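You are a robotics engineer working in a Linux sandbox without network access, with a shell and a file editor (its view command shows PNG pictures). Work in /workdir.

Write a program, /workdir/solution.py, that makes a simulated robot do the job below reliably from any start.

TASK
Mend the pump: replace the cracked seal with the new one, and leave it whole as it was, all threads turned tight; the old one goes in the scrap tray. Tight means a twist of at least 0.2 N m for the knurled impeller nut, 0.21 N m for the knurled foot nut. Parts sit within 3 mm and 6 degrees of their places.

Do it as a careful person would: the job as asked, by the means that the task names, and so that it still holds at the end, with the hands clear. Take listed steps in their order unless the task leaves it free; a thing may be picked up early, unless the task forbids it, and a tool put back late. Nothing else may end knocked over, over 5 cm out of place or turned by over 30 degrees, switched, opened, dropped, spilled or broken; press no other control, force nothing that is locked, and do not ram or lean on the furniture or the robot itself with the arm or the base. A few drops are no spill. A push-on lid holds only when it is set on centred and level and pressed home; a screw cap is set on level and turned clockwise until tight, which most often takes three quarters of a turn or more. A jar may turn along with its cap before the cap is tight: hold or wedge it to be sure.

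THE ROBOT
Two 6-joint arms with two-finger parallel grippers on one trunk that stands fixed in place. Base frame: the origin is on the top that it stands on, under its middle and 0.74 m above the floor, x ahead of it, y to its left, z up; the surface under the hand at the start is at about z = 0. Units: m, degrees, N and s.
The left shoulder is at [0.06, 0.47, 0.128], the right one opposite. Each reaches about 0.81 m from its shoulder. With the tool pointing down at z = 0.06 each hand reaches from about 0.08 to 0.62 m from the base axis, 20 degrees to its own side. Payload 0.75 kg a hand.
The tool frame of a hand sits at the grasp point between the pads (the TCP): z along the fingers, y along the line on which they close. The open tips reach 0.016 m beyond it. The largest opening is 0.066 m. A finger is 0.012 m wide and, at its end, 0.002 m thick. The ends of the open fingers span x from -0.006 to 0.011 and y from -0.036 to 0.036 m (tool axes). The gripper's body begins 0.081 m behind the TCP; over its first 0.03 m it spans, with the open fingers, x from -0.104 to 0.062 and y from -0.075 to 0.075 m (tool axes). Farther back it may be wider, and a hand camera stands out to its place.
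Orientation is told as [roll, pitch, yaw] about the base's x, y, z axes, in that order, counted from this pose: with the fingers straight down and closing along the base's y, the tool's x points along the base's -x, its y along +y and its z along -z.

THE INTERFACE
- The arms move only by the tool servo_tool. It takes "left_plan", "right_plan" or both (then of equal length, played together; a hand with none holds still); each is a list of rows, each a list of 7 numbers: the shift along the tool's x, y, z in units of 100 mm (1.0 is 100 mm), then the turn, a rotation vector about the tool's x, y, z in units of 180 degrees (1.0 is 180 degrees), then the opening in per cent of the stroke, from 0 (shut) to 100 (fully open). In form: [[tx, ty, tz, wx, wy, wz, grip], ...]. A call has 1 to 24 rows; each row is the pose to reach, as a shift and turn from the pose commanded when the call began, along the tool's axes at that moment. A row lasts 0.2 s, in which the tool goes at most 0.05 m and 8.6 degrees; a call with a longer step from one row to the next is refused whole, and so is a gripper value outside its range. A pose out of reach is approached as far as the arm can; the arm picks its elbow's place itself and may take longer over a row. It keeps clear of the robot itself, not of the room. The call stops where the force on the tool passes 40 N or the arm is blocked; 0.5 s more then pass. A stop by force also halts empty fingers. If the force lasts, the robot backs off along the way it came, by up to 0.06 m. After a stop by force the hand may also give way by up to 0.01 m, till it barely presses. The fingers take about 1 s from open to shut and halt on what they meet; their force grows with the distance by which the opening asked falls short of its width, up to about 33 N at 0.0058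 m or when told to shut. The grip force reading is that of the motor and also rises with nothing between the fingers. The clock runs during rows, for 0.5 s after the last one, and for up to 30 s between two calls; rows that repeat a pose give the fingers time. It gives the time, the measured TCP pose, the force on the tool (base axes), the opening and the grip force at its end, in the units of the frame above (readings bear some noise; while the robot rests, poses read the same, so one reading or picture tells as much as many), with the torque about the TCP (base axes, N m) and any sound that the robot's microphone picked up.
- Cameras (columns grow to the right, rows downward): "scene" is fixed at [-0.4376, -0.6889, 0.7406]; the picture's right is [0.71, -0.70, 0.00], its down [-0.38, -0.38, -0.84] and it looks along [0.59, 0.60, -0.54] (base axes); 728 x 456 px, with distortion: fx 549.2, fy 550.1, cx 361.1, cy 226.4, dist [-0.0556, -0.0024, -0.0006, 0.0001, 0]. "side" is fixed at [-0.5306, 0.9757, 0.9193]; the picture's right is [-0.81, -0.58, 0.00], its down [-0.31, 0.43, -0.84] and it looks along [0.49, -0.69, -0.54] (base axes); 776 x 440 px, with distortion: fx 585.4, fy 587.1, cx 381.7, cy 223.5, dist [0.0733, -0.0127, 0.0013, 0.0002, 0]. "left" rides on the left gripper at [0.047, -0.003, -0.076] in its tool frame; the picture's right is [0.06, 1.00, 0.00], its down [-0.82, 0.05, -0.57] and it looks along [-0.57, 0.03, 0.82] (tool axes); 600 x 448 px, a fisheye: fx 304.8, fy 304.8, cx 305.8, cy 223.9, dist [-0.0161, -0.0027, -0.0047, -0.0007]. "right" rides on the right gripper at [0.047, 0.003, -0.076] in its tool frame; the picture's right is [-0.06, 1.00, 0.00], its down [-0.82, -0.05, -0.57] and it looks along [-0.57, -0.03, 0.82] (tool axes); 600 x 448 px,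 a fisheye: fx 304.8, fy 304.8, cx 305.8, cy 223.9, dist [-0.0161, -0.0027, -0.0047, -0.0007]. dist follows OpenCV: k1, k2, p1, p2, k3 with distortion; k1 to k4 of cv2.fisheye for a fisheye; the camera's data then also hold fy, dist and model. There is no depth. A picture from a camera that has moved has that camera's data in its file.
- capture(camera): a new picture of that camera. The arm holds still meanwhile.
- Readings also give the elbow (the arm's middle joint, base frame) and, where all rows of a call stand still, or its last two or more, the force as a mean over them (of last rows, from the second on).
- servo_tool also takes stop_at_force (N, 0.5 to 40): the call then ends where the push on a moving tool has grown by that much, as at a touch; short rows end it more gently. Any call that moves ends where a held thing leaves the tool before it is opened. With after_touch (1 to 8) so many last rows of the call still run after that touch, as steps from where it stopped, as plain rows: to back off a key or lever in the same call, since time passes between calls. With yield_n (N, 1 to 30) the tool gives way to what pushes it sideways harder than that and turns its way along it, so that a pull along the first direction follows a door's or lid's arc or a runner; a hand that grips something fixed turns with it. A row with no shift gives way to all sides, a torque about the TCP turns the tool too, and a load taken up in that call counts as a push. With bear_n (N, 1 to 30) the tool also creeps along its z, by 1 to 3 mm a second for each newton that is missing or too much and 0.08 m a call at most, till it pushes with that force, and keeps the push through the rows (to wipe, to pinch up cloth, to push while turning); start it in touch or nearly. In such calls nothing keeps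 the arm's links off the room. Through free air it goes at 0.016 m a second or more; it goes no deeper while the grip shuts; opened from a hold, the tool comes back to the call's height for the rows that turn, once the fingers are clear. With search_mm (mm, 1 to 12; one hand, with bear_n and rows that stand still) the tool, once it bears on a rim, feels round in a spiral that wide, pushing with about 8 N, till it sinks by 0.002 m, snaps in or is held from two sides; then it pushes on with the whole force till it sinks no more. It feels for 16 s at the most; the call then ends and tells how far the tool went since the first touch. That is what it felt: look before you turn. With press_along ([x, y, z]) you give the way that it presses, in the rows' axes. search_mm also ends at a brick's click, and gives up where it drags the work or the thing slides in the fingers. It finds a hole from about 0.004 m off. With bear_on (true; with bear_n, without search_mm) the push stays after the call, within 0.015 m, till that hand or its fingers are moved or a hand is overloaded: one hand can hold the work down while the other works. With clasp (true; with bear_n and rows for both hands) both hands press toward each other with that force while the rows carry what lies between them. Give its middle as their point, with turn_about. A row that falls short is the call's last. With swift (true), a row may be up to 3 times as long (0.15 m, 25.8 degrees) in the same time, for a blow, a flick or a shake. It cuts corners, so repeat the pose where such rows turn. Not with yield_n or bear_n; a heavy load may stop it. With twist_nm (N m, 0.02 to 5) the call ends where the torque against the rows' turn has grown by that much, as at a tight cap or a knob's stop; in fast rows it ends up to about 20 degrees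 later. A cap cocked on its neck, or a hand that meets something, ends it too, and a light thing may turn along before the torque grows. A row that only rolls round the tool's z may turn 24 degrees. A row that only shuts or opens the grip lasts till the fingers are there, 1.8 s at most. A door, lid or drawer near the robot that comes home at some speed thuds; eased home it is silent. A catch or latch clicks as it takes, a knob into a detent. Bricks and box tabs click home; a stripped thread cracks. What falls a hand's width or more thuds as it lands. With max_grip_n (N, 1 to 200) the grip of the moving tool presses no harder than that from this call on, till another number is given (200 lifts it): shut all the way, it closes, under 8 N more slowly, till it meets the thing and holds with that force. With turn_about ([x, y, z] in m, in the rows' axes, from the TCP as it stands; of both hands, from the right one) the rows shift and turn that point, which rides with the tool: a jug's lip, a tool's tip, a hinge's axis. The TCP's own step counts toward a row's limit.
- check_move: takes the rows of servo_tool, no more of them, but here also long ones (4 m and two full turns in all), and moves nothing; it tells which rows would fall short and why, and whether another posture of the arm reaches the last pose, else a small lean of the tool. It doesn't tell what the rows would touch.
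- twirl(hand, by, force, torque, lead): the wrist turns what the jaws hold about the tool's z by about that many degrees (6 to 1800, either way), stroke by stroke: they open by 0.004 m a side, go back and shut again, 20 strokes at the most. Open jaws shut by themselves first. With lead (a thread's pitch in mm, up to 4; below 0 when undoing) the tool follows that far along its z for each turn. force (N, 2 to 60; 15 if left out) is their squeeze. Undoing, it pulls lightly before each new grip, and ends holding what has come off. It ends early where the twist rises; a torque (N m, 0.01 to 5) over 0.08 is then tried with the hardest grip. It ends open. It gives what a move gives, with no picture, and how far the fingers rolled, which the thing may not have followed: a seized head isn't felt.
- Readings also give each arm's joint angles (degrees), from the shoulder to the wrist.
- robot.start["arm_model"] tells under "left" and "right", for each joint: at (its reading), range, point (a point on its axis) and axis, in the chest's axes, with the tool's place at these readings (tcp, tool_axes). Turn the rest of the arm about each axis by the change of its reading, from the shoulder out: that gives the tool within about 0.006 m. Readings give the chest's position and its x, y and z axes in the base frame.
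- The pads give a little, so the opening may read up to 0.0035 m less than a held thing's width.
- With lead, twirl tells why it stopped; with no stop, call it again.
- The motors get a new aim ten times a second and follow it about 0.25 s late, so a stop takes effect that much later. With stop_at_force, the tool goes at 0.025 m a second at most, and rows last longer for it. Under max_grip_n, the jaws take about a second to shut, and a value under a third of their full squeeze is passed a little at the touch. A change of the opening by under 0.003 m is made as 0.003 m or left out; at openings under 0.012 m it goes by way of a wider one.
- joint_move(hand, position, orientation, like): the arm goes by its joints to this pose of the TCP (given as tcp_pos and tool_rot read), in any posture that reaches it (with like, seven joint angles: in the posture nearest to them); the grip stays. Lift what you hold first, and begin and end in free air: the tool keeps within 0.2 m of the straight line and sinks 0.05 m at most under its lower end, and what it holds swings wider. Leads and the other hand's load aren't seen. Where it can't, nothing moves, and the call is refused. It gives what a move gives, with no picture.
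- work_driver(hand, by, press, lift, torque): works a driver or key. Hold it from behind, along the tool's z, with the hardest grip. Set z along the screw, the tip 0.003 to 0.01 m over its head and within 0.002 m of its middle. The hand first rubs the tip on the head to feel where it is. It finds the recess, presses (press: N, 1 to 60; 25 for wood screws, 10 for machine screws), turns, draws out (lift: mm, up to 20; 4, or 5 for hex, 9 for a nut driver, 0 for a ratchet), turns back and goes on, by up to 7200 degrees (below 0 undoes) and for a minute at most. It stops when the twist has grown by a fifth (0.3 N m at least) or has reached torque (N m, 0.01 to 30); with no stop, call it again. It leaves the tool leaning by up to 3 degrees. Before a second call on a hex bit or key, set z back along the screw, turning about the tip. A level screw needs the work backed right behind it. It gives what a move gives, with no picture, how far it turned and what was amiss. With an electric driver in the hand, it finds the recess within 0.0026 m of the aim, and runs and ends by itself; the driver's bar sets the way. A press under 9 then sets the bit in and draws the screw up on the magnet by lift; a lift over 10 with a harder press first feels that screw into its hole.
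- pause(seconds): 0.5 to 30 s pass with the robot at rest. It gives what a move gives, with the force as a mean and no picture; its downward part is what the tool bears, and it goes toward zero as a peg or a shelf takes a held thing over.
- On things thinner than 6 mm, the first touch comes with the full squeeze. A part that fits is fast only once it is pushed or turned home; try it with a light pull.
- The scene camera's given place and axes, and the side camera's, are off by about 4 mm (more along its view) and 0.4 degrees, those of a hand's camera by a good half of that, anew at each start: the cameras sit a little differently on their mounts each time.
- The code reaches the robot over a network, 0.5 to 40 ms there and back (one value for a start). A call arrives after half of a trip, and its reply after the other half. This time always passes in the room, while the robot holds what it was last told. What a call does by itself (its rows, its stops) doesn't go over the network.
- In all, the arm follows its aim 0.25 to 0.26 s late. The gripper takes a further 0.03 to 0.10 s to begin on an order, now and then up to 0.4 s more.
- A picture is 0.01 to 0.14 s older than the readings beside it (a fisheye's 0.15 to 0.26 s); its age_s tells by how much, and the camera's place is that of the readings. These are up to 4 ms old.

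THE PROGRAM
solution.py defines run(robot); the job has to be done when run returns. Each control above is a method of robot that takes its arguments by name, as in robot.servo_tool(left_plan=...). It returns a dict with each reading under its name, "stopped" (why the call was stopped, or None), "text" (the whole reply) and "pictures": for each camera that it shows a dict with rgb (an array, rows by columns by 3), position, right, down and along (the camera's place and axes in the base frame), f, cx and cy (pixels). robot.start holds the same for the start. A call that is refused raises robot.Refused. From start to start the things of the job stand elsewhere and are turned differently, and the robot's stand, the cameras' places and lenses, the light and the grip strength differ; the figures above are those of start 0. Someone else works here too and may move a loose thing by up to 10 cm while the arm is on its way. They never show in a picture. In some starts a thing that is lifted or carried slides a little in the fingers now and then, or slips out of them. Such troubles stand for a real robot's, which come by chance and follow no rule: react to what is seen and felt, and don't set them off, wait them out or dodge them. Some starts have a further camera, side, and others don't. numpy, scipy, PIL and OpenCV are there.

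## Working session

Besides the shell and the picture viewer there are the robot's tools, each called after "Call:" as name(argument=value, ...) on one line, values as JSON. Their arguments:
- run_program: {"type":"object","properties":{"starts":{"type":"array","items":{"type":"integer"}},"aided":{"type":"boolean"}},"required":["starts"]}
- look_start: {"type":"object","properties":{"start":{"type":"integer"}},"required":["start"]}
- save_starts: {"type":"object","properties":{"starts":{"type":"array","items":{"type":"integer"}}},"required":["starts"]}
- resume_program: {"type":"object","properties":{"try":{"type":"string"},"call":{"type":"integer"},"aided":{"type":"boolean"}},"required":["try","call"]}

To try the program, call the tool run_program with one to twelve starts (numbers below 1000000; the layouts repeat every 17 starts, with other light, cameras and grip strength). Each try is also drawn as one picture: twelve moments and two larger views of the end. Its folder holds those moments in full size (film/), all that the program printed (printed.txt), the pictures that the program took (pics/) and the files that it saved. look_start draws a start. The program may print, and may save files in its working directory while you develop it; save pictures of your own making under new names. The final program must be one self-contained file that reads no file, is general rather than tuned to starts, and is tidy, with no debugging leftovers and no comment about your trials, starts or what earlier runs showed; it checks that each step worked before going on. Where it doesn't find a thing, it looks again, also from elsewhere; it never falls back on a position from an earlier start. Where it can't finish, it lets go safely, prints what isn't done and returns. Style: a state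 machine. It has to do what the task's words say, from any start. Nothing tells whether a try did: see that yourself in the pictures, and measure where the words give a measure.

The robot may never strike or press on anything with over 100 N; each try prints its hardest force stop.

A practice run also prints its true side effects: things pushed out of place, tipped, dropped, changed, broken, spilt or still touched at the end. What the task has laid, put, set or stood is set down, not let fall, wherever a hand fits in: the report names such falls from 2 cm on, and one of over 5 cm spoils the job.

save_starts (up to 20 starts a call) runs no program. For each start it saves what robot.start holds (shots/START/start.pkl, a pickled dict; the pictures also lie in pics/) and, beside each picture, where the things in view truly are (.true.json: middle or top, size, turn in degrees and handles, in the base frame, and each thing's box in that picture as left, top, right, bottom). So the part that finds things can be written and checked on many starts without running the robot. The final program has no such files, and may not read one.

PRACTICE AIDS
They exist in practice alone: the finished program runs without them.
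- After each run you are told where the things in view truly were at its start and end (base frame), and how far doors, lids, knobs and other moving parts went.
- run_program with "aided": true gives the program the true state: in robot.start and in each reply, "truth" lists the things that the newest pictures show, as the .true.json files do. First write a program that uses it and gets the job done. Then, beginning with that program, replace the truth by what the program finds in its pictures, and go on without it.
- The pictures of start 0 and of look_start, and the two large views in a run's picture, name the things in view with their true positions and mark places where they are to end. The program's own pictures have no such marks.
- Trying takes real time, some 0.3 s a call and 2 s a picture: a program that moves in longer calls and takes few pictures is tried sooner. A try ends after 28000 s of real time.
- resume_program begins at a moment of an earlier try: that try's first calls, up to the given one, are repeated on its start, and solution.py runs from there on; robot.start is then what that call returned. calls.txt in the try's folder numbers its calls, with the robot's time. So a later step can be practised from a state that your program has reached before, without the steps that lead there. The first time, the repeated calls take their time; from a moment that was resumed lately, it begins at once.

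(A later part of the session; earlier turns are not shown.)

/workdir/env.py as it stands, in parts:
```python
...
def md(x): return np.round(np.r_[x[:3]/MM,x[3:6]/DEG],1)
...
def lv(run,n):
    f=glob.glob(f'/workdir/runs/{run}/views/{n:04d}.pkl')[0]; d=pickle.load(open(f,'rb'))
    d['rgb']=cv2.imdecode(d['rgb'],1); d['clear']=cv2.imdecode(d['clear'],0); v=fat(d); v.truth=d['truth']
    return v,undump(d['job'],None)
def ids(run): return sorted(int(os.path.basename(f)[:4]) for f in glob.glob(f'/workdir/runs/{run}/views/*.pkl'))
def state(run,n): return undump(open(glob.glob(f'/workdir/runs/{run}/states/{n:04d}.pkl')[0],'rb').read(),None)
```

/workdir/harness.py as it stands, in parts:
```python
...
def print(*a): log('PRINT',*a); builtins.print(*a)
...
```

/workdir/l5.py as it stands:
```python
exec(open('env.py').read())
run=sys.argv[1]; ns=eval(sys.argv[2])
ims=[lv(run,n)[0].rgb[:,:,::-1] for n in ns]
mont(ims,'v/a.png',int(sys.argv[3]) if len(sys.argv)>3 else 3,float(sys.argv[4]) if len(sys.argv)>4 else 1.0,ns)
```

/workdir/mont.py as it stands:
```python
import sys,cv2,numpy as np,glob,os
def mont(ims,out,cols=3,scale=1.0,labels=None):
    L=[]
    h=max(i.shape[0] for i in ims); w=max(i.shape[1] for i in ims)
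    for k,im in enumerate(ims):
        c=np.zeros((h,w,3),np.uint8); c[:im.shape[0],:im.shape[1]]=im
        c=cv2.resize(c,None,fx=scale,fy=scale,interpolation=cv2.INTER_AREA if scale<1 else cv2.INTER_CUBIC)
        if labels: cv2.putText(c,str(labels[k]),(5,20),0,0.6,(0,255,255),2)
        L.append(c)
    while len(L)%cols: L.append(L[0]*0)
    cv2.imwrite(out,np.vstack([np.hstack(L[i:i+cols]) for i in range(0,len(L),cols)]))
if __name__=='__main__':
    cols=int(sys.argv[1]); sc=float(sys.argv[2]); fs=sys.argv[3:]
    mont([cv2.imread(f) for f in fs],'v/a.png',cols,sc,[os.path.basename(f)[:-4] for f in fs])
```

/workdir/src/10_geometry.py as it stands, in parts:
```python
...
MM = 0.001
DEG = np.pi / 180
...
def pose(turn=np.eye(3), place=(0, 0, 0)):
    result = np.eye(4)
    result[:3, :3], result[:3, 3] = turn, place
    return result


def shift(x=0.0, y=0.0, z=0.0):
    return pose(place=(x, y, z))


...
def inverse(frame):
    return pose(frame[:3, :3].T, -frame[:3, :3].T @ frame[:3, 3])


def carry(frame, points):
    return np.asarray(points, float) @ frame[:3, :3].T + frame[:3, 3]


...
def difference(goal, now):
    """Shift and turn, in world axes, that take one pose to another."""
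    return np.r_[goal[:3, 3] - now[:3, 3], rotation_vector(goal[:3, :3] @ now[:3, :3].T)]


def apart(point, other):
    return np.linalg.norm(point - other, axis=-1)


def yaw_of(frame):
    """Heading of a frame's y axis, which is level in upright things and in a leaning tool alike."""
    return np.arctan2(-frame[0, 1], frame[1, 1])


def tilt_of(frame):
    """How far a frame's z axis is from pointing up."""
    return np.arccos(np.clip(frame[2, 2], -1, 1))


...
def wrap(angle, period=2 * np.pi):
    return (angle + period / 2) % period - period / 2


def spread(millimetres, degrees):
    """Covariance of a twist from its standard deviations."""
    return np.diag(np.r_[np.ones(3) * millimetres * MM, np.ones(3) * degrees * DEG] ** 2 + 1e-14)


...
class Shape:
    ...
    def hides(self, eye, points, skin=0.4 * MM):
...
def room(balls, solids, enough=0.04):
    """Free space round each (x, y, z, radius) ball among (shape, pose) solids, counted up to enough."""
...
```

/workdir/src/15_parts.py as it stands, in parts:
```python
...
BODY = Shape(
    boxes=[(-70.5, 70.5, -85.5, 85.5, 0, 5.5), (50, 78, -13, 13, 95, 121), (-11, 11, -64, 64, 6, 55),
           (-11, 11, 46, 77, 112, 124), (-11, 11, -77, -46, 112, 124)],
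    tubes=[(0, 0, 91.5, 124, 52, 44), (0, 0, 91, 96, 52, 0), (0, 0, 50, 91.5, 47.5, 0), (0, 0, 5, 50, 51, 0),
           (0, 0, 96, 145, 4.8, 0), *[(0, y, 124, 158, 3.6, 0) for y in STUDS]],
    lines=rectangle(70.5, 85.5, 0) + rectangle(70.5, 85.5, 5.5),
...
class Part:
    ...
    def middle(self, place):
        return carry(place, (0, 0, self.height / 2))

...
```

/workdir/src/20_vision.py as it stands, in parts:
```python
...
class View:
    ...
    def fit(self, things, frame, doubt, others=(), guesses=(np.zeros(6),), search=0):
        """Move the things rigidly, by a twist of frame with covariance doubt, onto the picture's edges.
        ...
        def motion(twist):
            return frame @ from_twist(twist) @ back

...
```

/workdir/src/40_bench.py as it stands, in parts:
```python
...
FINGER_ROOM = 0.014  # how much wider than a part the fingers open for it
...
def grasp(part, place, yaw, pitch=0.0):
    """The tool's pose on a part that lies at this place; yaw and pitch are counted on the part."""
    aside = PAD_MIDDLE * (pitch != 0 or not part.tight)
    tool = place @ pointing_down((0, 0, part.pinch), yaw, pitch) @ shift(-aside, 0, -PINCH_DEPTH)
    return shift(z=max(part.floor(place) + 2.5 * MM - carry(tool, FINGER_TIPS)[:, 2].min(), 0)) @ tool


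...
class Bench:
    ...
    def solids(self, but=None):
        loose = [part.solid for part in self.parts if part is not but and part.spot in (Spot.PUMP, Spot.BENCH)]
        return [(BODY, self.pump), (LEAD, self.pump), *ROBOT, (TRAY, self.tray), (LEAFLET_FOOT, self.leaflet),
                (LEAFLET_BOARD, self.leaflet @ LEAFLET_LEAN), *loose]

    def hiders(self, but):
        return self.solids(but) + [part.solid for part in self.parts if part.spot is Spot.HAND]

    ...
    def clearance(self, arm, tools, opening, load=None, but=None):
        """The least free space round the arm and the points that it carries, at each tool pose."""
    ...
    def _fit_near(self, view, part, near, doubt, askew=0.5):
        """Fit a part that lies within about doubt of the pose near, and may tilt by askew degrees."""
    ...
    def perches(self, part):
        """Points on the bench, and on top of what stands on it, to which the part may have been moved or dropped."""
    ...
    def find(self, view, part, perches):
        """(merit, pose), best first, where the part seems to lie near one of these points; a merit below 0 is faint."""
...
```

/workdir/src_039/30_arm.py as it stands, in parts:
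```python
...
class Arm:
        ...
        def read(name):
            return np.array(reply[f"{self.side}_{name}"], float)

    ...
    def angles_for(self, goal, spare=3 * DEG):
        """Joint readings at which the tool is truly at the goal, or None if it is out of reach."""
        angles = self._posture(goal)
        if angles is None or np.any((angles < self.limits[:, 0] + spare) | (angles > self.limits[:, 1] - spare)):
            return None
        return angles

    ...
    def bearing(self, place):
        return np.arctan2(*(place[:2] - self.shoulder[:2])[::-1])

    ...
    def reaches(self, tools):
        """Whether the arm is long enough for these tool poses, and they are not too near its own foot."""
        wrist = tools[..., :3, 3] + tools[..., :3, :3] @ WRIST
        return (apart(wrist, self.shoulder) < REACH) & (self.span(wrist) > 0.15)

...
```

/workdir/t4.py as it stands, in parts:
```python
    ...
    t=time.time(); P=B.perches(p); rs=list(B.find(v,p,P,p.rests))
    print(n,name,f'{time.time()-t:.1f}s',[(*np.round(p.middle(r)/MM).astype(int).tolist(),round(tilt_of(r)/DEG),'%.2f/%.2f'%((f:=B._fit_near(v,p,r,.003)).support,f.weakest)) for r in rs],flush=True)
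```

View /workdir/runs/040_start133/film.png

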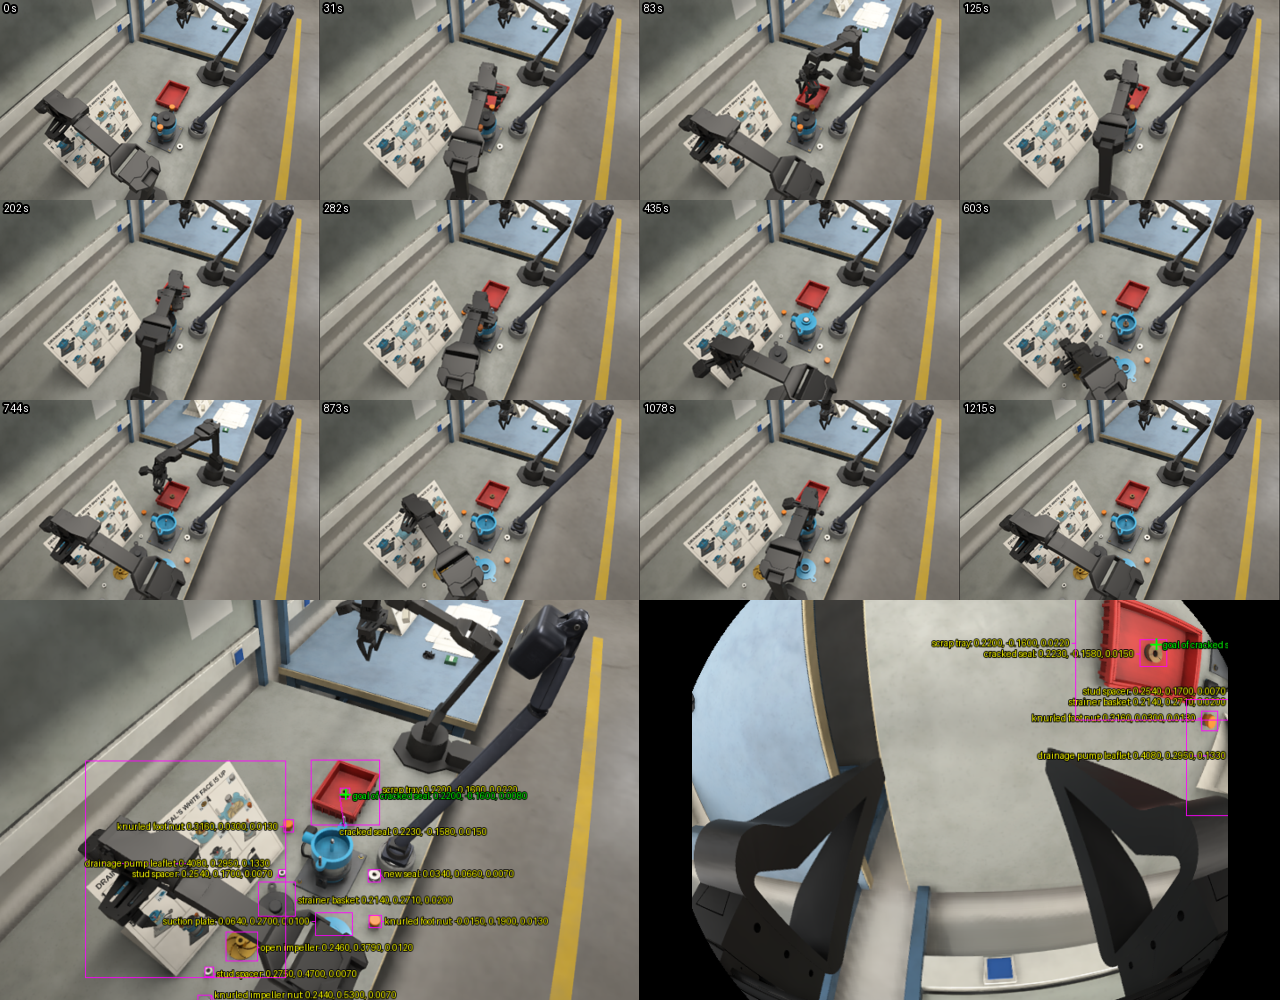

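View /workdir/v/a.png

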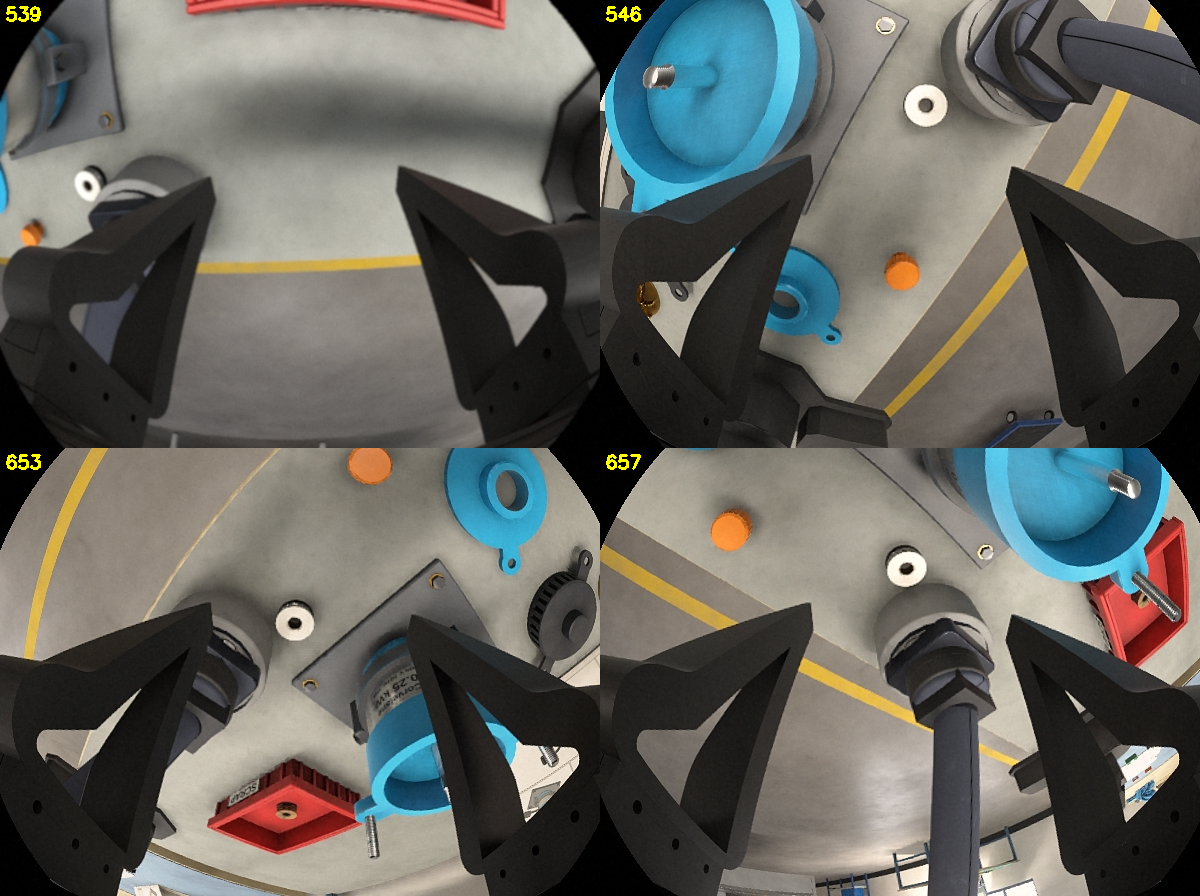

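```bash
cd /workdir && cat > g1.py <<'E'
exec(open('env.py').read())
j=state('040_start133',546); B=j.bench; part=j.part; place=part.pose
print(part.name,place[:3,3],B.pump[:3,3],yaw_of(B.pump)/DEG)
for arm in j.arms:
    headings=range(0,360,10)
    yaws, pitches = np.transpose([*product(headings, range(-60, 70, 10))]) * DEG
    tools = np.array([grasp(part, place, yaw, pitch) for yaw, pitch in zip(yaws, pitches)])
    above=shift(z=0.05)@tools
    ok=arm.reaches(tools)&arm.reaches(above)
    free = np.minimum(*[B.clearance(arm, at, part.width+FINGER_ROOM, but=part) for at in (tools, above)])
    rim = carry(inverse(B.pump) @ place, part.shape.cloud)
    for i in np.argsort(-free*ok+~ok)[:12]:
        tool=tools[i]; eye = (inverse(B.pump) @ shift(z=0.03) @ tool @ arm.seat)[:3, 3]
        rolled=abs(wrap(arm.bearing(place[:3,3])-yaw_of(tool)))/DEG
        balls=arm.balls(tool[None],part.width+FINGER_ROOM)[0]
        r=[(room(balls,[s]).min(),room(balls,[s]).argmin(),k) for k,s in enumerate(B.solids(part))]
        print(arm.side,round(yaw_of(tool)/DEG),round(pitches[i]/DEG),ok[i],round(free[i]/MM,1),BODY.hides(eye,rim).mean().round(2),arm.angles_for(tool) is not None,round(rolled),[(round(a/MM,1),b,k) for a,b,k in sorted(r)[:2]])
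E
python3 g1.py
```

```text
new seal [0.03892899 0.06556994 0.0007781 ] [ 0.14977026  0.09889341 -0.00058807] -0.19691697832733537
left -70 -40 True 2.8 0.0 False 23 [(np.float64(2.8), np.int64(12), 2), (np.float64(4.2), np.int64(28), 0)]
left -70 -50 True 2.7 0.0 False 23 [(np.float64(2.7), np.int64(12), 2), (np.float64(3.1), np.int64(34), 16)]
left -80 -60 True 0.6 0.0 False 13 [(np.float64(4.5), np.int64(34), 16), (np.float64(5.9), np.int64(12), 2)]
left -60 -50 True 0.2 0.0 False 33 [(np.float64(0.2), np.int64(12), 2), (np.float64(6.1), np.int64(34), 16)]
left -80 -50 True -0.0 0.0 False 13 [(np.float64(-0.0), np.int64(28), 0), (np.float64(6.0), np.int64(12), 2)]
left -60 -60 True -0.4 0.0 False 33 [(np.float64(-0.4), np.int64(34), 16), (np.float64(0.2), np.int64(12), 2)]
left -60 -40 True -0.8 0.0 True 33 [(np.float64(-0.8), np.int64(20), 2), (np.float64(16.3), np.int64(0), 0)]
left 110 30 True -1.2 0.0 True 157 [(np.float64(-1.2), np.int64(29), 0), (np.float64(1.6), np.int64(1), 2)]
left -50 -60 True -1.6 0.0 False 43 [(np.float64(-1.6), np.int64(12), 2), (np.float64(13.1), np.int64(34), 16)]
left 120 40 True -2.1 0.0 True 147 [(np.float64(-2.1), np.int64(35), 16), (np.float64(-0.7), np.int64(1), 2)]
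left -50 -50 True -2.9 0.0 True 43 [(np.float64(-2.9), np.int64(18), 2), (np.float64(17.2), np.int64(34), 16)]
left 120 30 True -3.6 0.0 True 147 [(np.float64(-3.6), np.int64(9), 2), (np.float64(10.8), np.int64(29), 0)]
right -100 0 True -14.0 0.0 True 168 [(np.float64(-14.0), np.int64(25), 2), (np.float64(-13.2), np.int64(33), 0)]
right -80 -10 True -15.0 0.0 True 172 [(np.float64(-15.0), np.int64(33), 0), (np.float64(-9.9), np.int64(20), 2)]
right -160 -10 True -15.2 0.0 True 108 [(np.float64(-15.2), np.int64(34), 0), (np.float64(-10.4), np.int64(35), 3)]
right 110 10 True -15.4 0.0 True 18 [(np.float64(-15.4), np.int64(29), 0), (np.float64(-10.9), np.int64(33), 2)]
right 50 10 True -15.6 0.0 True 42 [(np.float64(-15.6), np.int64(35), 0), (np.float64(-13.7), np.int64(34), 2)]
right 20 0 True -16.3 0.0 True 72 [(np.float64(-16.3), np.int64(29), 2), (np.float64(-14.2), np.int64(36), 0)]
right 100 10 True -16.3 0.0 True 8 [(np.float64(-16.3), np.int64(29), 0), (np.float64(-5.1), np.int64(9), 2)]
right 180 -20 True -16.6 0.0 True 88 [(np.float64(-16.6), np.int64(34), 0), (np.float64(-13.2), np.int64(8), 2)]
right 100 0 True -17.3 0.0 True 8 [(np.float64(-17.3), np.int64(33), 2), (np.float64(-16.6), np.int64(24), 0)]
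right -170 -10 True -18.8 0.0 True 98 [(np.float64(-18.8), np.int64(28), 2), (np.float64(-14.5), np.int64(34), 0)]
right -90 0 True -18.9 0.0 False 178 [(np.float64(-18.9), np.int64(25), 2), (np.float64(-17.0), np.int64(33), 0)]
right 30 0 True -19.5 0.0 True 62 [(np.float64(-19.5), np.int64(34), 2), (np.float64(-12.8), np.int64(36), 0)]
```

```bash
cd /workdir && cat > g1.py <<'E'
exec(open('env.py').read())
j=state('040_start133',546); B=j.bench; part=j.part; place=part.pose
arm=j.arms[0]
print(arm.limits/DEG)
for extra in (0.014,0.008):
    yaws, pitches = np.transpose([*product(np.arange(0,360,2.5), np.arange(-60, 70, 2.5))]) * DEG
    tools = np.array([grasp(part, place, yaw, pitch) for yaw, pitch in zip(yaws, pitches)])
    above=shift(z=0.05)@tools
    ok=arm.reaches(tools)&arm.reaches(above)
    free = np.minimum(*[B.clearance(arm, at, part.width+extra, but=part) for at in (tools, above)])
    n=0
    for i in np.argsort(-free*ok+~ok)[:200]:
        tool=tools[i]
        if arm.angles_for(tool) is None: continue
        rolled=abs(wrap(arm.bearing(place[:3,3])-yaw_of(tool)))/DEG
        balls=arm.balls(tool[None],part.width+extra)[0]
        r=[(room(balls,[s]).min(),room(balls,[s]).argmin(),k) for k,s in enumerate(B.solids(part))]
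        print(extra,round(yaw_of(tool)/DEG,1),round(pitches[i]/DEG,1),round(free[i]/MM,1),round(rolled),np.round(arm.angles_for(tool)/DEG),[(float(round(a/MM,1)),int(b),k) for a,b,k in sorted(r)[:2]])
        n+=1
        if n>8: break
E
python3 g1.py; grep -E "==|FOUND|PRINT|!!|CRASH|find" runs/040_start132/log.txt | tail -50
```

```text
[[-175.  175.]
 [-104.   70.]
 [   2.  178.]
 [ -90.   90.]
 [  12.  126.]
 [-175.  175.]]
0.014 -67.7 -40.0 2.1 25 [105.   9. 134. -84.  24. 110.] [(2.1, 12, 2), (7.4, 28, 0)]
0.014 -67.7 -37.5 2.1 25 [104.   9. 132. -74.  23. 100.] [(2.1, 16, 2), (4.7, 28, 0)]
0.014 109.8 35.0 1.6 157 [103.   9. 132. -68.  21. -90.] [(1.6, 1, 2), (3.8, 29, 0)]
0.014 -70.2 -37.5 1.6 23 [103.   9. 133. -76.  21.  99.] [(1.6, 28, 0), (2.9, 12, 2)]
0.014 -65.2 -40.0 1.5 28 [106.  10. 133. -82.  26. 110.] [(1.5, 12, 2), (10.7, 28, 0)]
0.014 109.8 32.5 1.3 157 [ 102.    9.  131.  -57.   21. -101.] [(1.3, 29, 0), (1.6, 1, 2)]
0.014 -65.2 -37.5 1.0 28 [105.  10. 131. -73.  25. 101.] [(1.0, 20, 2), (7.8, 28, 0)]
0.014 -67.7 -35.0 1.0 25 [103.   9. 131. -64.  23.  89.] [(1.0, 20, 2), (2.0, 28, 0)]
0.014 112.3 30.0 1.0 155 [ 102.   10.  128.  -48.   24. -108.] [(1.0, 1, 2), (1.7, 29, 0)]
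0.008 -67.7 -40.0 4.1 25 [105.   9. 134. -84.  24. 110.] [(4.1, 12, 2), (7.4, 28, 0)]
0.008 -67.7 -37.5 3.9 25 [104.   9. 132. -74.  23. 100.] [(3.9, 18, 2), (4.7, 28, 0)]
0.008 109.8 35.0 3.5 157 [103.   9. 132. -68.  21. -90.] [(3.5, 1, 2), (3.8, 29, 0)]
0.008 -65.2 -40.0 3.5 28 [106.  10. 133. -82.  26. 110.] [(3.5, 16, 2), (10.7, 28, 0)]
0.008 -62.7 -42.5 3.1 30 [108.  11. 133. -87.  30. 118.] [(3.1, 12, 2), (16.0, 34, 16)]
0.008 112.3 32.5 3.0 155 [103.   9. 130. -57.  23. -98.] [(3.0, 1, 2), (4.4, 29, 0)]
0.008 112.3 35.0 3.0 155 [104.   9. 131. -67.  23. -88.] [(3.0, 1, 2), (6.0, 35, 16)]
0.008 114.8 32.5 2.5 152 [104.  10. 129. -57.  25. -96.] [(2.5, 1, 2), (7.5, 29, 0)]
0.008 114.8 35.0 2.5 152 [105.  10. 131. -66.  25. -86.] [(2.5, 1, 2), (6.2, 35, 16)]
   0      0 == SURVEY None [0s]
  72    107     find new seal 57 [159.  -7.   9.] 0 merit 0.39 0.94 0.92 clutter 0.00
  72    107     find new seal 57 [204.  30.  12.] 0 merit -0.11 0.56 0.47 clutter 0.82
  72    107   FOUND pump (array([147.6, 102.6,  -0.5]), np.float64(0.0))
  72    107   FOUND tray (array([ 226. , -157.1,    0. ]), np.float64(90.1))
  72    107   FOUND leaflet (array([513.4, 361.4,   0. ]), np.float64(-91.7))
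  72    107   FOUND seal (array([159.2,  -7. ,   1.9]), np.float64(0.0))
  72    107 == UNSCREW foot nut [208s]
 118    195 == PARK foot nut [338s]
 135    219 == UNSCREW foot nut [381s]
 176    295 == PARK foot nut [501s]
 193    318 == LIFT_OFF strainer [541s]
 203    330 == PARK strainer [558s]
 221    353 == LIFT_OFF spacer [595s]
 231    367 == PARK spacer [613s]
 248    384 == LIFT_OFF spacer [643s]
 259    396 == PARK spacer [658s]
 276    413 == LIFT_OFF suction plate [685s]
 286    424 == PARK suction plate [699s]
 288    426    !! servo_tool stopped in row 1 (left hand): the held thing left the tool; the commanded pose is now the measured one
 288    426 PRINT park: stopped in row 1 (left hand): the held thing left the tool; the commanded pose is now the measured one
 288    426 == RECOVER suction plate [701s]
 291    430 == SEARCH suction plate [705s]
 295    433 == LIFT_OFF suction plate [716s]
 305    448 PRINT lift_off: the fingers do not close on the suction plate
 305    448 == RECOVER suction plate [733s]
 308    452 == SEARCH suction plate [738s]
 346    542     find suction plate 346 [173. 113. 156.] 21 merit 0.07 0.85 0.78 clutter 0.73
 370    611     find suction plate 370 [169. 109. 157.] 13 merit -0.13 0.62 0.56 clutter 0.71
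 463    854 PRINT search: the suction plate is nowhere to be seen
 463    854 == GIVE_UP suction plate [1321s]
 463    854 == WITHDRAW suction plate [1321s]
 464    859 PRINT UNDONE 8 troubles 2 t 859 real 1324
```

```bash
cd /workdir && sed -n '/^ 276/,/^ 372/p' runs/040_start132/log.txt | cut -c1-170 | head -120; python3 -c "
exec(open('env.py').read()); print([i for i in ids('040_start132') if i>270])"
```

```text
 276    413   look left [354.  84.  60.] rolled -0 tilt 1
 276    413     fit ['SPACER'] sup 0.81/0.77 n 110 -0.1 0.1 0.0 0.0 0.1 0.0
 276    413 == LIFT_OFF suction plate [685s]
 282    420   look left [149. 101. 176.] rolled 13 tilt 0
 282    420     fit ['BODY'] sup 0.85/0.82 n 459 0.4 -0.2 -0.1 0.1 -0.0 -0.0
 284    422     settle -0.1 0.2 -0.6 0.3 0.1 -0.3
 285    423     shut w 45.0 z 149.0 grip 32.9 [-0.3  0.3  0. ]
 286    424     push 0.5 -0.9 -0.7 0.2 0.0 0.4 z 192.7 F [ 0.7 -1.7 -7.7]
 286    424 == PARK suction plate [699s]
 288    426    !! servo_tool stopped in row 1 (left hand): the held thing left the tool; the commanded pose is now the measured one
 288    426 PRINT park: stopped in row 1 (left hand): the held thing left the tool; the commanded pose is now the measured one
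 288    426 == RECOVER suction plate [701s]
 291    430     push 0.0 0.2 -0.5 0.0 0.0 0.0 z 241.3 F [-2.8  7.2 -4.8]
 291    430 == SEARCH suction plate [705s]
 295    433   look left [143. 117. 213.] rolled 0 tilt 0
 295    433     fit ['PLATE'] sup 0.27/0.22 n 329 2.0 0.4 1.7 0.1 -0.2 -9.2
 295    433     fit ['PLATE'] sup 0.27/0.22 n 329 2.0 0.4 1.7 0.1 -0.2 -9.2
 295    433     fit ['PLATE'] sup 0.35/0.30 n 327 1.7 0.1 1.2 3.7 -2.7 -8.8
 295    433     fit ['PLATE'] sup 0.43/0.35 n 273 0.8 -0.3 -0.1 2.5 11.2 0.1
 295    433     fit ['PLATE'] sup 0.38/0.37 n 315 1.1 0.3 3.7 -0.0 -0.1 -6.1
 295    433     fit ['PLATE'] sup 0.38/0.37 n 315 1.1 0.3 3.7 -0.0 -0.1 -6.1
 295    433     fit ['PLATE'] sup 0.37/0.35 n 316 1.1 0.2 3.1 2.0 0.8 -5.8
 295    433     fit ['PLATE'] sup 0.38/0.32 n 316 2.4 1.1 1.5 -5.7 1.4 1.7
 295    433     fit ['PLATE'] sup 0.37/0.34 n 313 0.8 0.4 0.5 0.1 -0.1 -5.1
 295    433     fit ['PLATE'] sup 0.37/0.34 n 313 0.8 0.4 0.5 0.1 -0.1 -5.1
 295    433     fit ['PLATE'] sup 0.38/0.36 n 312 0.8 0.3 0.6 0.3 -0.2 -5.1
 295    433     fit ['PLATE'] sup 0.42/0.38 n 313 1.7 0.7 -1.5 -4.9 -1.3 1.6
 295    433     fit ['PLATE'] sup 0.32/0.28 n 310 0.5 0.2 -0.9 -0.0 0.0 -1.1
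 295    433     fit ['PLATE'] sup 0.32/0.28 n 310 0.5 0.2 -0.9 -0.0 0.0 -1.1
 295    433     fit ['PLATE'] sup 0.33/0.29 n 308 -0.2 0.1 1.0 -1.3 -4.7 -1.6
 295    433     fit ['PLATE'] sup 0.50/0.48 n 300 0.2 -1.0 -0.4 -15.4 0.7 4.3
 295    433     fit ['PLATE'] sup 0.32/0.30 n 308 -0.3 0.1 1.8 -0.2 -0.0 -1.4
 295    433     fit ['PLATE'] sup 0.32/0.30 n 308 -0.3 0.1 1.8 -0.2 -0.0 -1.4
 295    433     fit ['PLATE'] sup 0.36/0.32 n 313 -0.4 -0.0 2.9 -3.1 0.7 -2.0
 295    433     fit ['PLATE'] sup 0.48/0.44 n 317 -0.5 0.5 1.3 -7.9 0.2 0.4
 295    433     fit ['PLATE'] sup 0.31/0.30 n 314 0.3 -0.2 2.4 -0.2 -0.1 -0.7
 295    433     fit ['PLATE'] sup 0.31/0.30 n 314 0.3 -0.2 2.4 -0.2 -0.1 -0.7
 295    433     fit ['PLATE'] sup 0.35/0.30 n 312 -0.2 0.1 0.7 -4.3 -1.9 -1.5
 295    433     fit ['PLATE'] sup 0.49/0.43 n 315 -0.8 1.2 -2.1 -11.2 -3.8 4.9
 295    433     fit ['PLATE'] sup 0.34/0.31 n 311 0.6 0.2 -0.5 -0.2 -0.0 -6.3
 295    433     fit ['PLATE'] sup 0.34/0.31 n 311 0.6 0.2 -0.5 -0.2 -0.0 -6.3
 295    433     fit ['PLATE'] sup 0.35/0.30 n 313 0.1 0.2 -2.2 -3.2 -1.7 -6.4
 295    433     fit ['PLATE'] sup 0.43/0.40 n 315 -0.6 0.6 -1.6 -6.4 -6.3 4.6
 295    433     fit ['PLATE'] sup 0.30/0.25 n 314 1.5 1.9 -1.5 -0.1 0.0 -10.8
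 295    433     fit ['PLATE'] sup 0.30/0.25 n 314 1.5 1.9 -1.5 -0.1 0.0 -10.8
 295    433     fit ['PLATE'] sup 0.30/0.25 n 312 1.6 1.8 -1.9 0.1 2.1 -10.9
 295    433     fit ['PLATE'] sup 0.52/0.51 n 315 -1.0 2.3 -1.6 -5.4 8.0 5.4
 295    433     fit ['PLATE'] sup 0.34/0.31 n 317 2.8 2.7 -2.6 0.2 -0.2 -13.5
 295    433     fit ['PLATE'] sup 0.34/0.31 n 317 2.8 2.7 -2.6 0.2 -0.2 -13.5
 295    433     fit ['PLATE'] sup 0.33/0.30 n 317 2.7 2.7 -2.6 0.4 -0.6 -13.4
 295    433     fit ['PLATE'] sup 0.42/0.38 n 309 -4.6 3.0 -1.1 -2.1 5.4 14.8
 295    433 == LIFT_OFF suction plate [716s]
 300    443   look left [148.  97. 203.] rolled 13 tilt 0
 300    443     fit ['BODY'] sup 0.78/0.74 n 144 -0.2 0.3 -0.1 0.1 0.0 -0.0
 304    447     settle 0.0 0.6 1.4 0.0 -0.0 -0.1
 305    448     shut w 10.1 z 179.6 grip 32.8 [-4.6  4.5  0.6]
 305    448 PRINT lift_off: the fingers do not close on the suction plate
 305    448 == RECOVER suction plate [733s]
 308    452     push -1.0 -0.9 0.2 0.1 0.1 -0.1 z 210.0 F [ 0.3 -0.3 -4.8]
 308    452 == SEARCH suction plate [738s]
 312    456   look left [119. 131. 264.] rolled -1 tilt 0
 316    463   look left [226. 135. 152.] rolled 94 tilt 1
 322    482   look left [ 69.  48. 154.] rolled -94 tilt 0
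 327    499   look left [170. 103. 248.] rolled 152 tilt 0
 333    512   look left [ 99. 167. 155.] rolled -50 tilt 0
 338    526   look left [166.  98. 244.] rolled 48 tilt 0
 342    534   look left [156.  37. 213.] rolled 0 tilt 15
 346    542   look left [177. 132. 246.] rolled 94 tilt 0
 346    542     find suction plate 346 [173. 113. 156.] 21 merit 0.07 0.85 0.78 clutter 0.73
 351    554   look left [158. 106. 238.] rolled -92 tilt 0
 355    558   look left [302. 156. 170.] rolled -95 tilt 0
 360    573   look right [192. -43. 145.] rolled 151 tilt 1
 365    588   look right [181. -14. 142.] rolled -49 tilt 14
 370    611   look left [140. 119. 250.] rolled 48 tilt 2
 370    611     find suction plate 370 [169. 109. 157.] 13 merit -0.13 0.62 0.56 clutter 0.71
 374    620   look left [ 31. 305. 151.] rolled -0 tilt 0
 378    629   look left [202. 106. 240.] rolled 94 tilt 1
 383    645   look right [ 326. -111.  143.] rolled -95 tilt 1
 388    664   look left [167. 119. 237.] rolled -1 tilt 1
 392    670   look left [183. 114. 238.] rolled 92 tilt 0
 396    677   look left [275. 318. 149.] rolled 0 tilt 0
 400    690   look left [152. 104. 246.] rolled 93 tilt 0
 405    703   look left [146.  90. 247.] rolled -94 tilt 0
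 410    718   look left [-31. 135. 149.] rolled 152 tilt 15
 416    736   look right [  93. -221.  147.] rolled -49 tilt 1
 421    753   look left [414. 176. 127.] rolled 48 tilt 13
 425    765   look left [122. 126. 254.] rolled -0 tilt 2
 430    777   look right [ -65. -127.  124.] rolled 96 tilt 12
 435    789   look left [194. 396. 235.] rolled -102 tilt 1
 440    800   look left [190.  98. 243.] rolled 150 tilt 1
 445    813   look left [435. 195. 137.] rolled -48 tilt 13
 450    823   look right [242. -83. 144.] rolled 48 tilt 2
 455    838   look left [117.  98. 256.] rolled -1 tilt 2
 459    846   look left [204. 449. 223.] rolled 101 tilt 1
 463    854   look left [449. 247. 185.] rolled -94 tilt 15
 463    854 PRINT search: the suction plate is nowhere to be seen
 463    854 == GIVE_UP suction plate [1321s]
 463    854 == WITHDRAW suction plate [1321s]
 464    859 PRINT UNDONE 8 troubles 2 t 859 real 1324
[276, 282, 295, 300, 312, 316, 322, 327, 333, 338, 342, 346, 351, 355, 360, 365, 370, 374, 378, 383, 388, 392, 396, 400, 405, 410, 416, 421, 425, 430, 435, 440, 445, 450, 455, 459, 463]
```

```bash
cd /workdir && python3 l5.py 040_start132 "[295,300,312,327,346,351]" 3 0.8
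```

```text
(no output)
```

View /workdir/v/a.png

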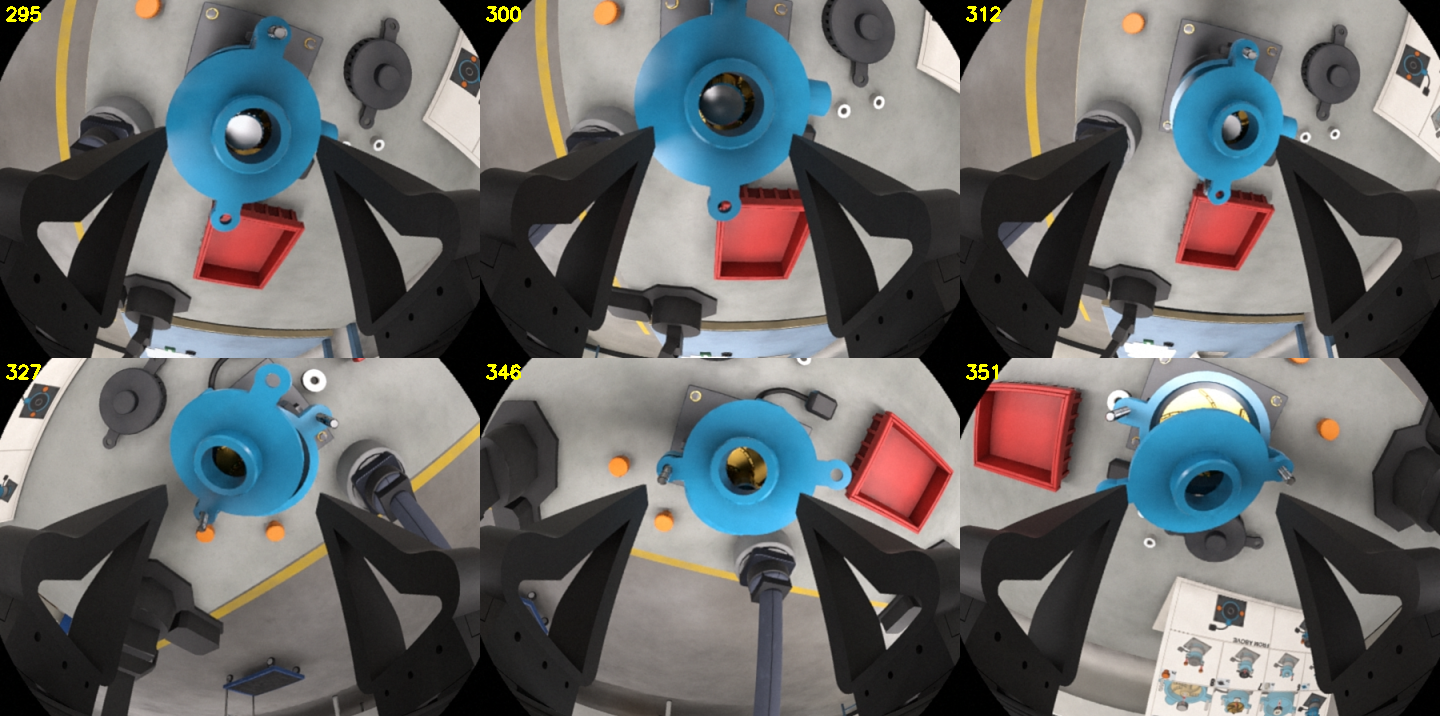

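```bash
cd /workdir && cat x5.py; cat z6.py; cat t7.py; ls runs | tail -80 | tr '\n' ' '; du -sh runs; df -h . | tail -1
```

```text
# practice only: let held parts fall at random moments, to exercise the recovery
import random
rng=random.Random(int(abs(R.start['left_tcp_pos'][0])*1e7+abs(R.start['right_tcp_pos'][1])*1e5)+globals().get('SEED',0))
_send0=Arm._send; PICK={}; DROPS=Counter(); RATE=globals().get('RATE',1.0); ONLY=globals().get('ONLY')
def _truth(part):
    for cam in ('scene','side'):
        if cam in R.start['pictures']:
            for t in R.capture(camera=cam).get('truth') or []:
                if part.name.split()[-1] in t['name'] and ('foot' in t['name'])==('foot' in part.name): log('  TRUTH',cam,t['name'],t.get('centre'),t.get('size'),{k:v for k,v in t.items() if 'tilt' in k or 'up' in k})
def _send(a,rows,aim,**o):
    p=J.part
    if not J.holding: PICK.pop('z',None)
    elif a.grip==0 and not o and J.state in(State.PARK,State.FIT,State.SCRAP,State.LIFT_OFF) and DROPS[p]<1 and (not ONLY or p.name in ONLY):
        z0=PICK.setdefault('z',a.tool[2,3]-(0 if J.state is State.LIFT_OFF else .02)); T=a.tool; prev=T[:3,3]
        for k,r in enumerate(rows):
            at=carry(T,np.array(r[:3])*.1); d=at-prev; prev=at
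            hz=(0.10 if d[2]>.012 else 0.03 if np.hypot(*d[:2])>.012 else 0)*(at[2]>z0+.045)*RATE
            if rng.random()<hz:
                DROPS[p]+=1; g=100*(p.width+.012)/STROKE
                rr=[list(x) for x in rows[:k+1]]+[list(x[:6])+[g] for x in (rows[k+1:k+2] or rows[k:k+1])]
                a._note(R.servo_tool(**{f'{a.side}_plan':[[*map(float,x)] for x in rr[:24]]}))
                a._note(R.servo_tool(**{f'{a.side}_plan':[[0,0,0,0,0,0,g]]*2})); a._note(R.servo_tool(**{f'{a.side}_plan':[[0,0,0,0,0,0,0]]}))
                a.aim,a.heading=a.angles+a.lag,np.zeros(6); a.wait(2)
                log('SLIP',p.name,J.state.name,np.round((a.tool@J.hold)[:3,3]/MM),'across' if d[2]<=.012 else 'rise'); _truth(p)
                J.bumps-=1; raise Bump('test drop of the '+p.name)
    return _send0(a,rows,aim,**o)
Arm._send=_send
loop(None,time.time())
for p in J.bench.parts:
    if p.spot is Spot.UNKNOWN or J.undone() and p is J.part: _truth(p)
exec(open('env.py').read())
run,ns=eval(sys.argv[1]); ims=[]
for n in ns:
    v,j=lv(run,n); p=j.part; b=j.bench; p.handled=True
    print(n,p.name,np.round(p.middle(b.pump@p.seat)/MM))
    best=None
    for h in np.arange(0,p.entry+MM,.004):
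        e=shift(z=h)@b.pump@p.seat
        for doubt in (.004,):
            for ml in (True,):
                m,pl=b._sighting(v,p,e,doubt,ml)
                print('  ',round(h/MM),doubt,ml,f'{m:.2f}',np.round(p.middle(pl)/MM),round(tilt_of(pl)/DEG),round(wrap(yaw_of(pl)-yaw_of(e))/DEG),b._has_room(p,pl),b._has_colour(v,p,pl))
                if best is None or m>best[0]: best=m,pl
    ims.append(draw(v,[(p.shape,best[1])],b.hiders(p),zoom=1.5))
mont(ims,'v/a.png',2,1.0,list(ns))
exec(open('env.py').read())
import re
for run in sys.argv[1:]:
    L=open(f'runs/{run}/log.txt').read().split('\n')
    end=[i for i,l in enumerate(L) if 'nowhere to be seen' in l]
    if not end: print(run,'no failed search'); continue
    beg=[i for i,l in enumerate(L[:end[0]]) if '== SEARCH' in l][-1]
    ns=[int(l.split()[0]) for l in L[beg:end[0]] if ' look ' in l]
    print(run,L[beg],[l for l in L if 'TRUTH' in l][-2:],flush=True); allc=[]
    for n in ns[:int(os.environ.get('N',14))]:
        v,J=lv(run,n); p=J.part; p.handled=True; B=J.bench; P=B.perches(p)
        rs=B.find(v,p,P); allc+=[(m,p.middle(r),tilt_of(r),n) for m,r in rs]
    if not allc: continue
    M=np.array([c[1] for c in allc]); W=np.array([min(c[0],0)+FAINT for c in allc]); E=(cdist(M,M)<.008)@W
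    done=[]
    for i in np.argsort(-E-.01*W):
        if all(apart(M[i],d)>.015 for d in done):
            done.append(M[i]); near=np.flatnonzero(apart(M,M[i])<.008)
            print('   ',np.round(M[i]/MM),f'E {E[i]:.2f}',[(allc[j][3],round(allc[j][0],2),round(allc[j][2]/DEG)) for j in near],flush=True)
            if len(done)>4: break
024_start48 025_start48 026_start48 027_start48 028_start68 028_start73 028_start76 028_start81 029_start73 030_start85 030_start86 030_start87 030_start88 030_start89 030_start91 031_start100 031_start101 031_start102 031_start90 031_start92 031_start93 031_start94 031_start95 031_start96 031_start97 031_start98 031_start99 032_start1001 032_start1002 032_start1003 032_start1004 032_start1005 032_start1006 032_start1007 032_start1008 032_start1009 032_start1010 032_start1011 032_start1012 033_start1001 034_start1001 035_start1003 036_start1001 037_start1001 038_start103 038_start104 038_start105 038_start106 038_start107 038_start108 038_start109 038_start110 038_start111 038_start112 038_start113 038_start114 039_start115 039_start116 039_start117 039_start118 039_start119 039_start120 039_start121 039_start122 039_start123 039_start124 039_start125 039_start126 040_start127 040_start128 040_start129 040_start130 040_start131 040_start132 040_start133 040_start134 040_start135 040_start136 040_start137 040_start138 7.6G	runs
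/dev/vda        252G  9.1G   73G  12% /
```

```bash
cd /workdir && cat > g2.py <<'E'
exec(open('env.py').read())
run='040_start132'
v,j=lv(run,346); B=j.bench; p=j.part
ref=B.find(v,p,B.perches(p))[0][1]
print(np.round(p.middle(ref)/MM),tilt_of(ref)/DEG,yaw_of(ref)/DEG, np.round(ref[:3,2],2), np.round(p.pose[:3,3]/MM))
def climb(v,near,rounds=4):
    best=-1
    for _ in range(rounds):
        f=B._fit_near(v,p,near,.012,9); m=min(f.support,f.weakest+.2)
        if m<=best+.01: break
        best,near=m,f.motion@near
    return best,near
for n in [295,300,312,327,338,342,346,351,370,378,388,392,400,405,425,440,455]:
    v,_=lv(run,n); f=B._fit_near(v,p,ref,.004,.5); f2=B._fit_near(v,p,ref,.004,7)
    out=[]; t=time.time()
    for h in (0,.008,.016,.024,.032):
        m,pl=climb(v,shift(z=h)@B.pump@p.seat)
        d=difference(pl,ref); out.append(f'{m:.2f}({np.linalg.norm(d[:3])/MM:.0f},{np.linalg.norm(d[3:])/DEG:.0f})')
    print(n,f'ref {f.support:.2f} {f2.support:.2f}/{f2.weakest:.2f}',md(f2.twist),*out,f'{time.time()-t:.1f}s',flush=True)
E
python3 g2.py
```

```text
[173. 113. 156.] 21.488121412876605 23.498900576943928 [0.1  0.35 0.93] [140. 102. 152.]
295 ref 0.28 0.32/0.30 1.3 0.5 3.4 1.4 -3.7 3.5 0.43(36,30) 0.40(29,27) 0.86(24,21) 0.87(24,21) 0.87(24,21) 4.4s
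300 ref 0.21 0.24/0.17 3.9 1.8 0.1 -2.5 -4.8 -6.6 0.36(33,29) 0.45(32,20) 0.90(24,21) 0.53(26,27) 0.55(22,29) 4.0s
312 ref 0.34 0.30/0.26 2.7 2.2 -0.4 -0.7 -2.4 -15.2 0.65(30,17) 0.82(22,20) 0.82(22,20) 0.82(22,20) 0.54(20,27) 4.9s
327 ref 0.89 0.88/0.85 -0.3 0.1 -0.3 0.3 0.2 -0.2 0.50(35,32) 0.52(31,29) 0.40(13,17) 0.33(27,41) 0.54(14,12) 4.7s
338 ref 0.91 0.91/0.88 0.1 -0.2 -0.4 0.2 0.0 -0.2 0.53(40,30) 0.47(32,38) 0.90(0,0) 0.66(3,18) 0.76(0,6) 5.4s
342 ref 0.92 0.90/0.85 0.2 0.0 0.5 0.9 0.4 -0.1 0.50(34,34) 0.40(30,40) 0.36(25,44) 0.44(21,28) 0.27(28,16) 2.2s
346 ref 0.85 0.85/0.78 0.0 0.0 0.0 -0.0 0.0 0.0 0.47(31,32) 0.45(27,36) 0.46(25,39) 0.50(21,44) 0.49(4,67) 4.2s
351 ref 0.70 0.76/0.74 -0.7 -0.9 -0.5 1.8 -1.6 -0.3 0.49(38,34) 0.44(31,33) 0.64(1,8) 0.51(14,13) 0.48(14,11) 4.5s
370 ref 0.90 0.90/0.89 0.2 -0.4 -0.3 0.3 0.1 -0.1 0.50(36,33) 0.47(30,38) 0.41(11,32) 0.73(1,44) 0.48(12,36) 4.1s
378 ref 0.90 0.90/0.87 0.0 -0.1 -0.1 0.2 0.1 0.3 0.46(19,15) 0.44(27,15) 0.44(20,20) 0.64(0,53) 0.33(22,45) 4.4s
388 ref 0.90 0.90/0.88 0.2 0.1 -0.3 0.3 0.4 -0.1 0.36(29,42) 0.53(34,34) 0.85(0,1) 0.38(25,31) 0.47(10,88) 4.3s
392 ref 0.82 0.82/0.76 -0.1 0.1 -0.1 0.2 0.1 -0.0 0.49(27,28) 0.51(29,34) 0.44(27,36) 0.81(0,0) 0.38(18,46) 4.3s
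400 ref 0.89 0.89/0.85 -0.1 -0.1 0.0 0.2 0.0 -0.1 0.44(36,17) 0.48(28,21) 0.36(19,26) 0.43(12,46) 0.27(23,33) 4.3s
405 ref 0.86 0.77/0.74 -0.9 -1.2 -0.0 1.9 -2.0 -0.5 0.52(39,30) 0.42(31,36) 0.40(26,47) 0.57(12,11) 0.50(18,17) 4.1s
425 ref 0.89 0.89/0.86 -0.1 0.0 0.3 0.3 0.1 -0.2 0.52(37,32) 0.52(36,32) 0.46(31,35) 0.43(25,40) 0.56(10,26) 4.2s
440 ref 0.85 0.85/0.83 -0.2 -0.0 -0.1 0.2 0.1 -0.1 0.49(32,35) 0.46(32,35) 0.84(0,0) 0.85(0,0) 0.84(0,0) 5.5s
455 ref 0.79 0.79/0.74 0.4 -0.0 -0.3 0.6 0.2 0.4 0.52(37,30) 0.49(31,38) 0.44(26,40) 0.56(2,10) 0.51(17,20) 3.5s
```

```bash
cd /workdir && cat > g3.py <<'E'
exec(open('env.py').read())
run='040_start132'
v,j=lv(run,346); B=j.bench; p=j.part
def grope(view,part,near,rounds,per,seed,restart):
    rng=np.random.default_rng(seed); best,place=-1,near; hiders=B.hiders(part)
    for k,size in enumerate(np.linspace(1,.3,rounds)):
        base=near if k<restart else place
        frame=shift(*part.middle(base))
        g=rng.normal(size=(per,6))*size*np.r_[0,0,.010,12*DEG,12*DEG,25*DEG]
        f=view.fit([(part.shape,base)],frame,spread([12,12,8],[12,12,25]),hiders,g,int(.03*size*view.focal[0]/apart(frame[:3,3],view.eye)))
        m=min(f.support,f.weakest+.2)
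        if m>best and f.count>.3*len(part.shape.points): best,place=m,f.motion@base
        if best>.8: break
    return best,place,k
for rounds,per,restart in eval(sys.argv[1]):
  out=[]; t=time.time()
  for n in [295,300,312,327,338,342,346,351,370,378,388,392,400,405,425,440,455]:
    v,_=lv(run,n)
    m,pl,k=grope(v,p,shift(z=.02)@B.pump@p.seat,rounds,per,n,restart); out.append(f'{m:.2f}/{k}')
  print(rounds,per,restart,*out,f'{time.time()-t:.0f}s',flush=True)
E
python3 g3.py "[(30,20,0),(30,20,10)]" & python3 g3.py "[(80,4,20),(12,60,3)]"; wait
```

```text
30 20 0 0.87/8 0.90/3 0.82/4 0.89/1 0.91/1 0.51/29 0.85/8 0.81/7 0.81/1 0.82/3 0.78/29 0.68/29 0.89/4 0.86/8 0.89/3 0.85/9 0.79/29 23s
80 4 20 0.87/20 0.90/1 0.73/79 0.88/24 0.91/25 0.51/79 0.85/20 0.81/37 0.81/27 0.90/26 0.90/28 0.82/31 0.89/20 0.81/2 0.89/30 0.85/28 0.79/79 24s
12 60 3 0.87/1 0.90/5 0.83/2 0.88/5 0.91/3 0.51/11 0.85/4 0.76/11 0.83/3 0.91/2 0.90/4 0.69/11 0.89/3 0.86/7 0.89/3 0.84/4 0.79/11 33s
30 20 10 0.87/5 0.90/7 0.84/7 0.66/29 0.91/13 0.54/29 0.85/12 0.76/29 0.82/11 0.89/12 0.90/11 0.69/29 0.76/29 0.86/15 0.89/10 0.85/12 0.79/29 35s
```

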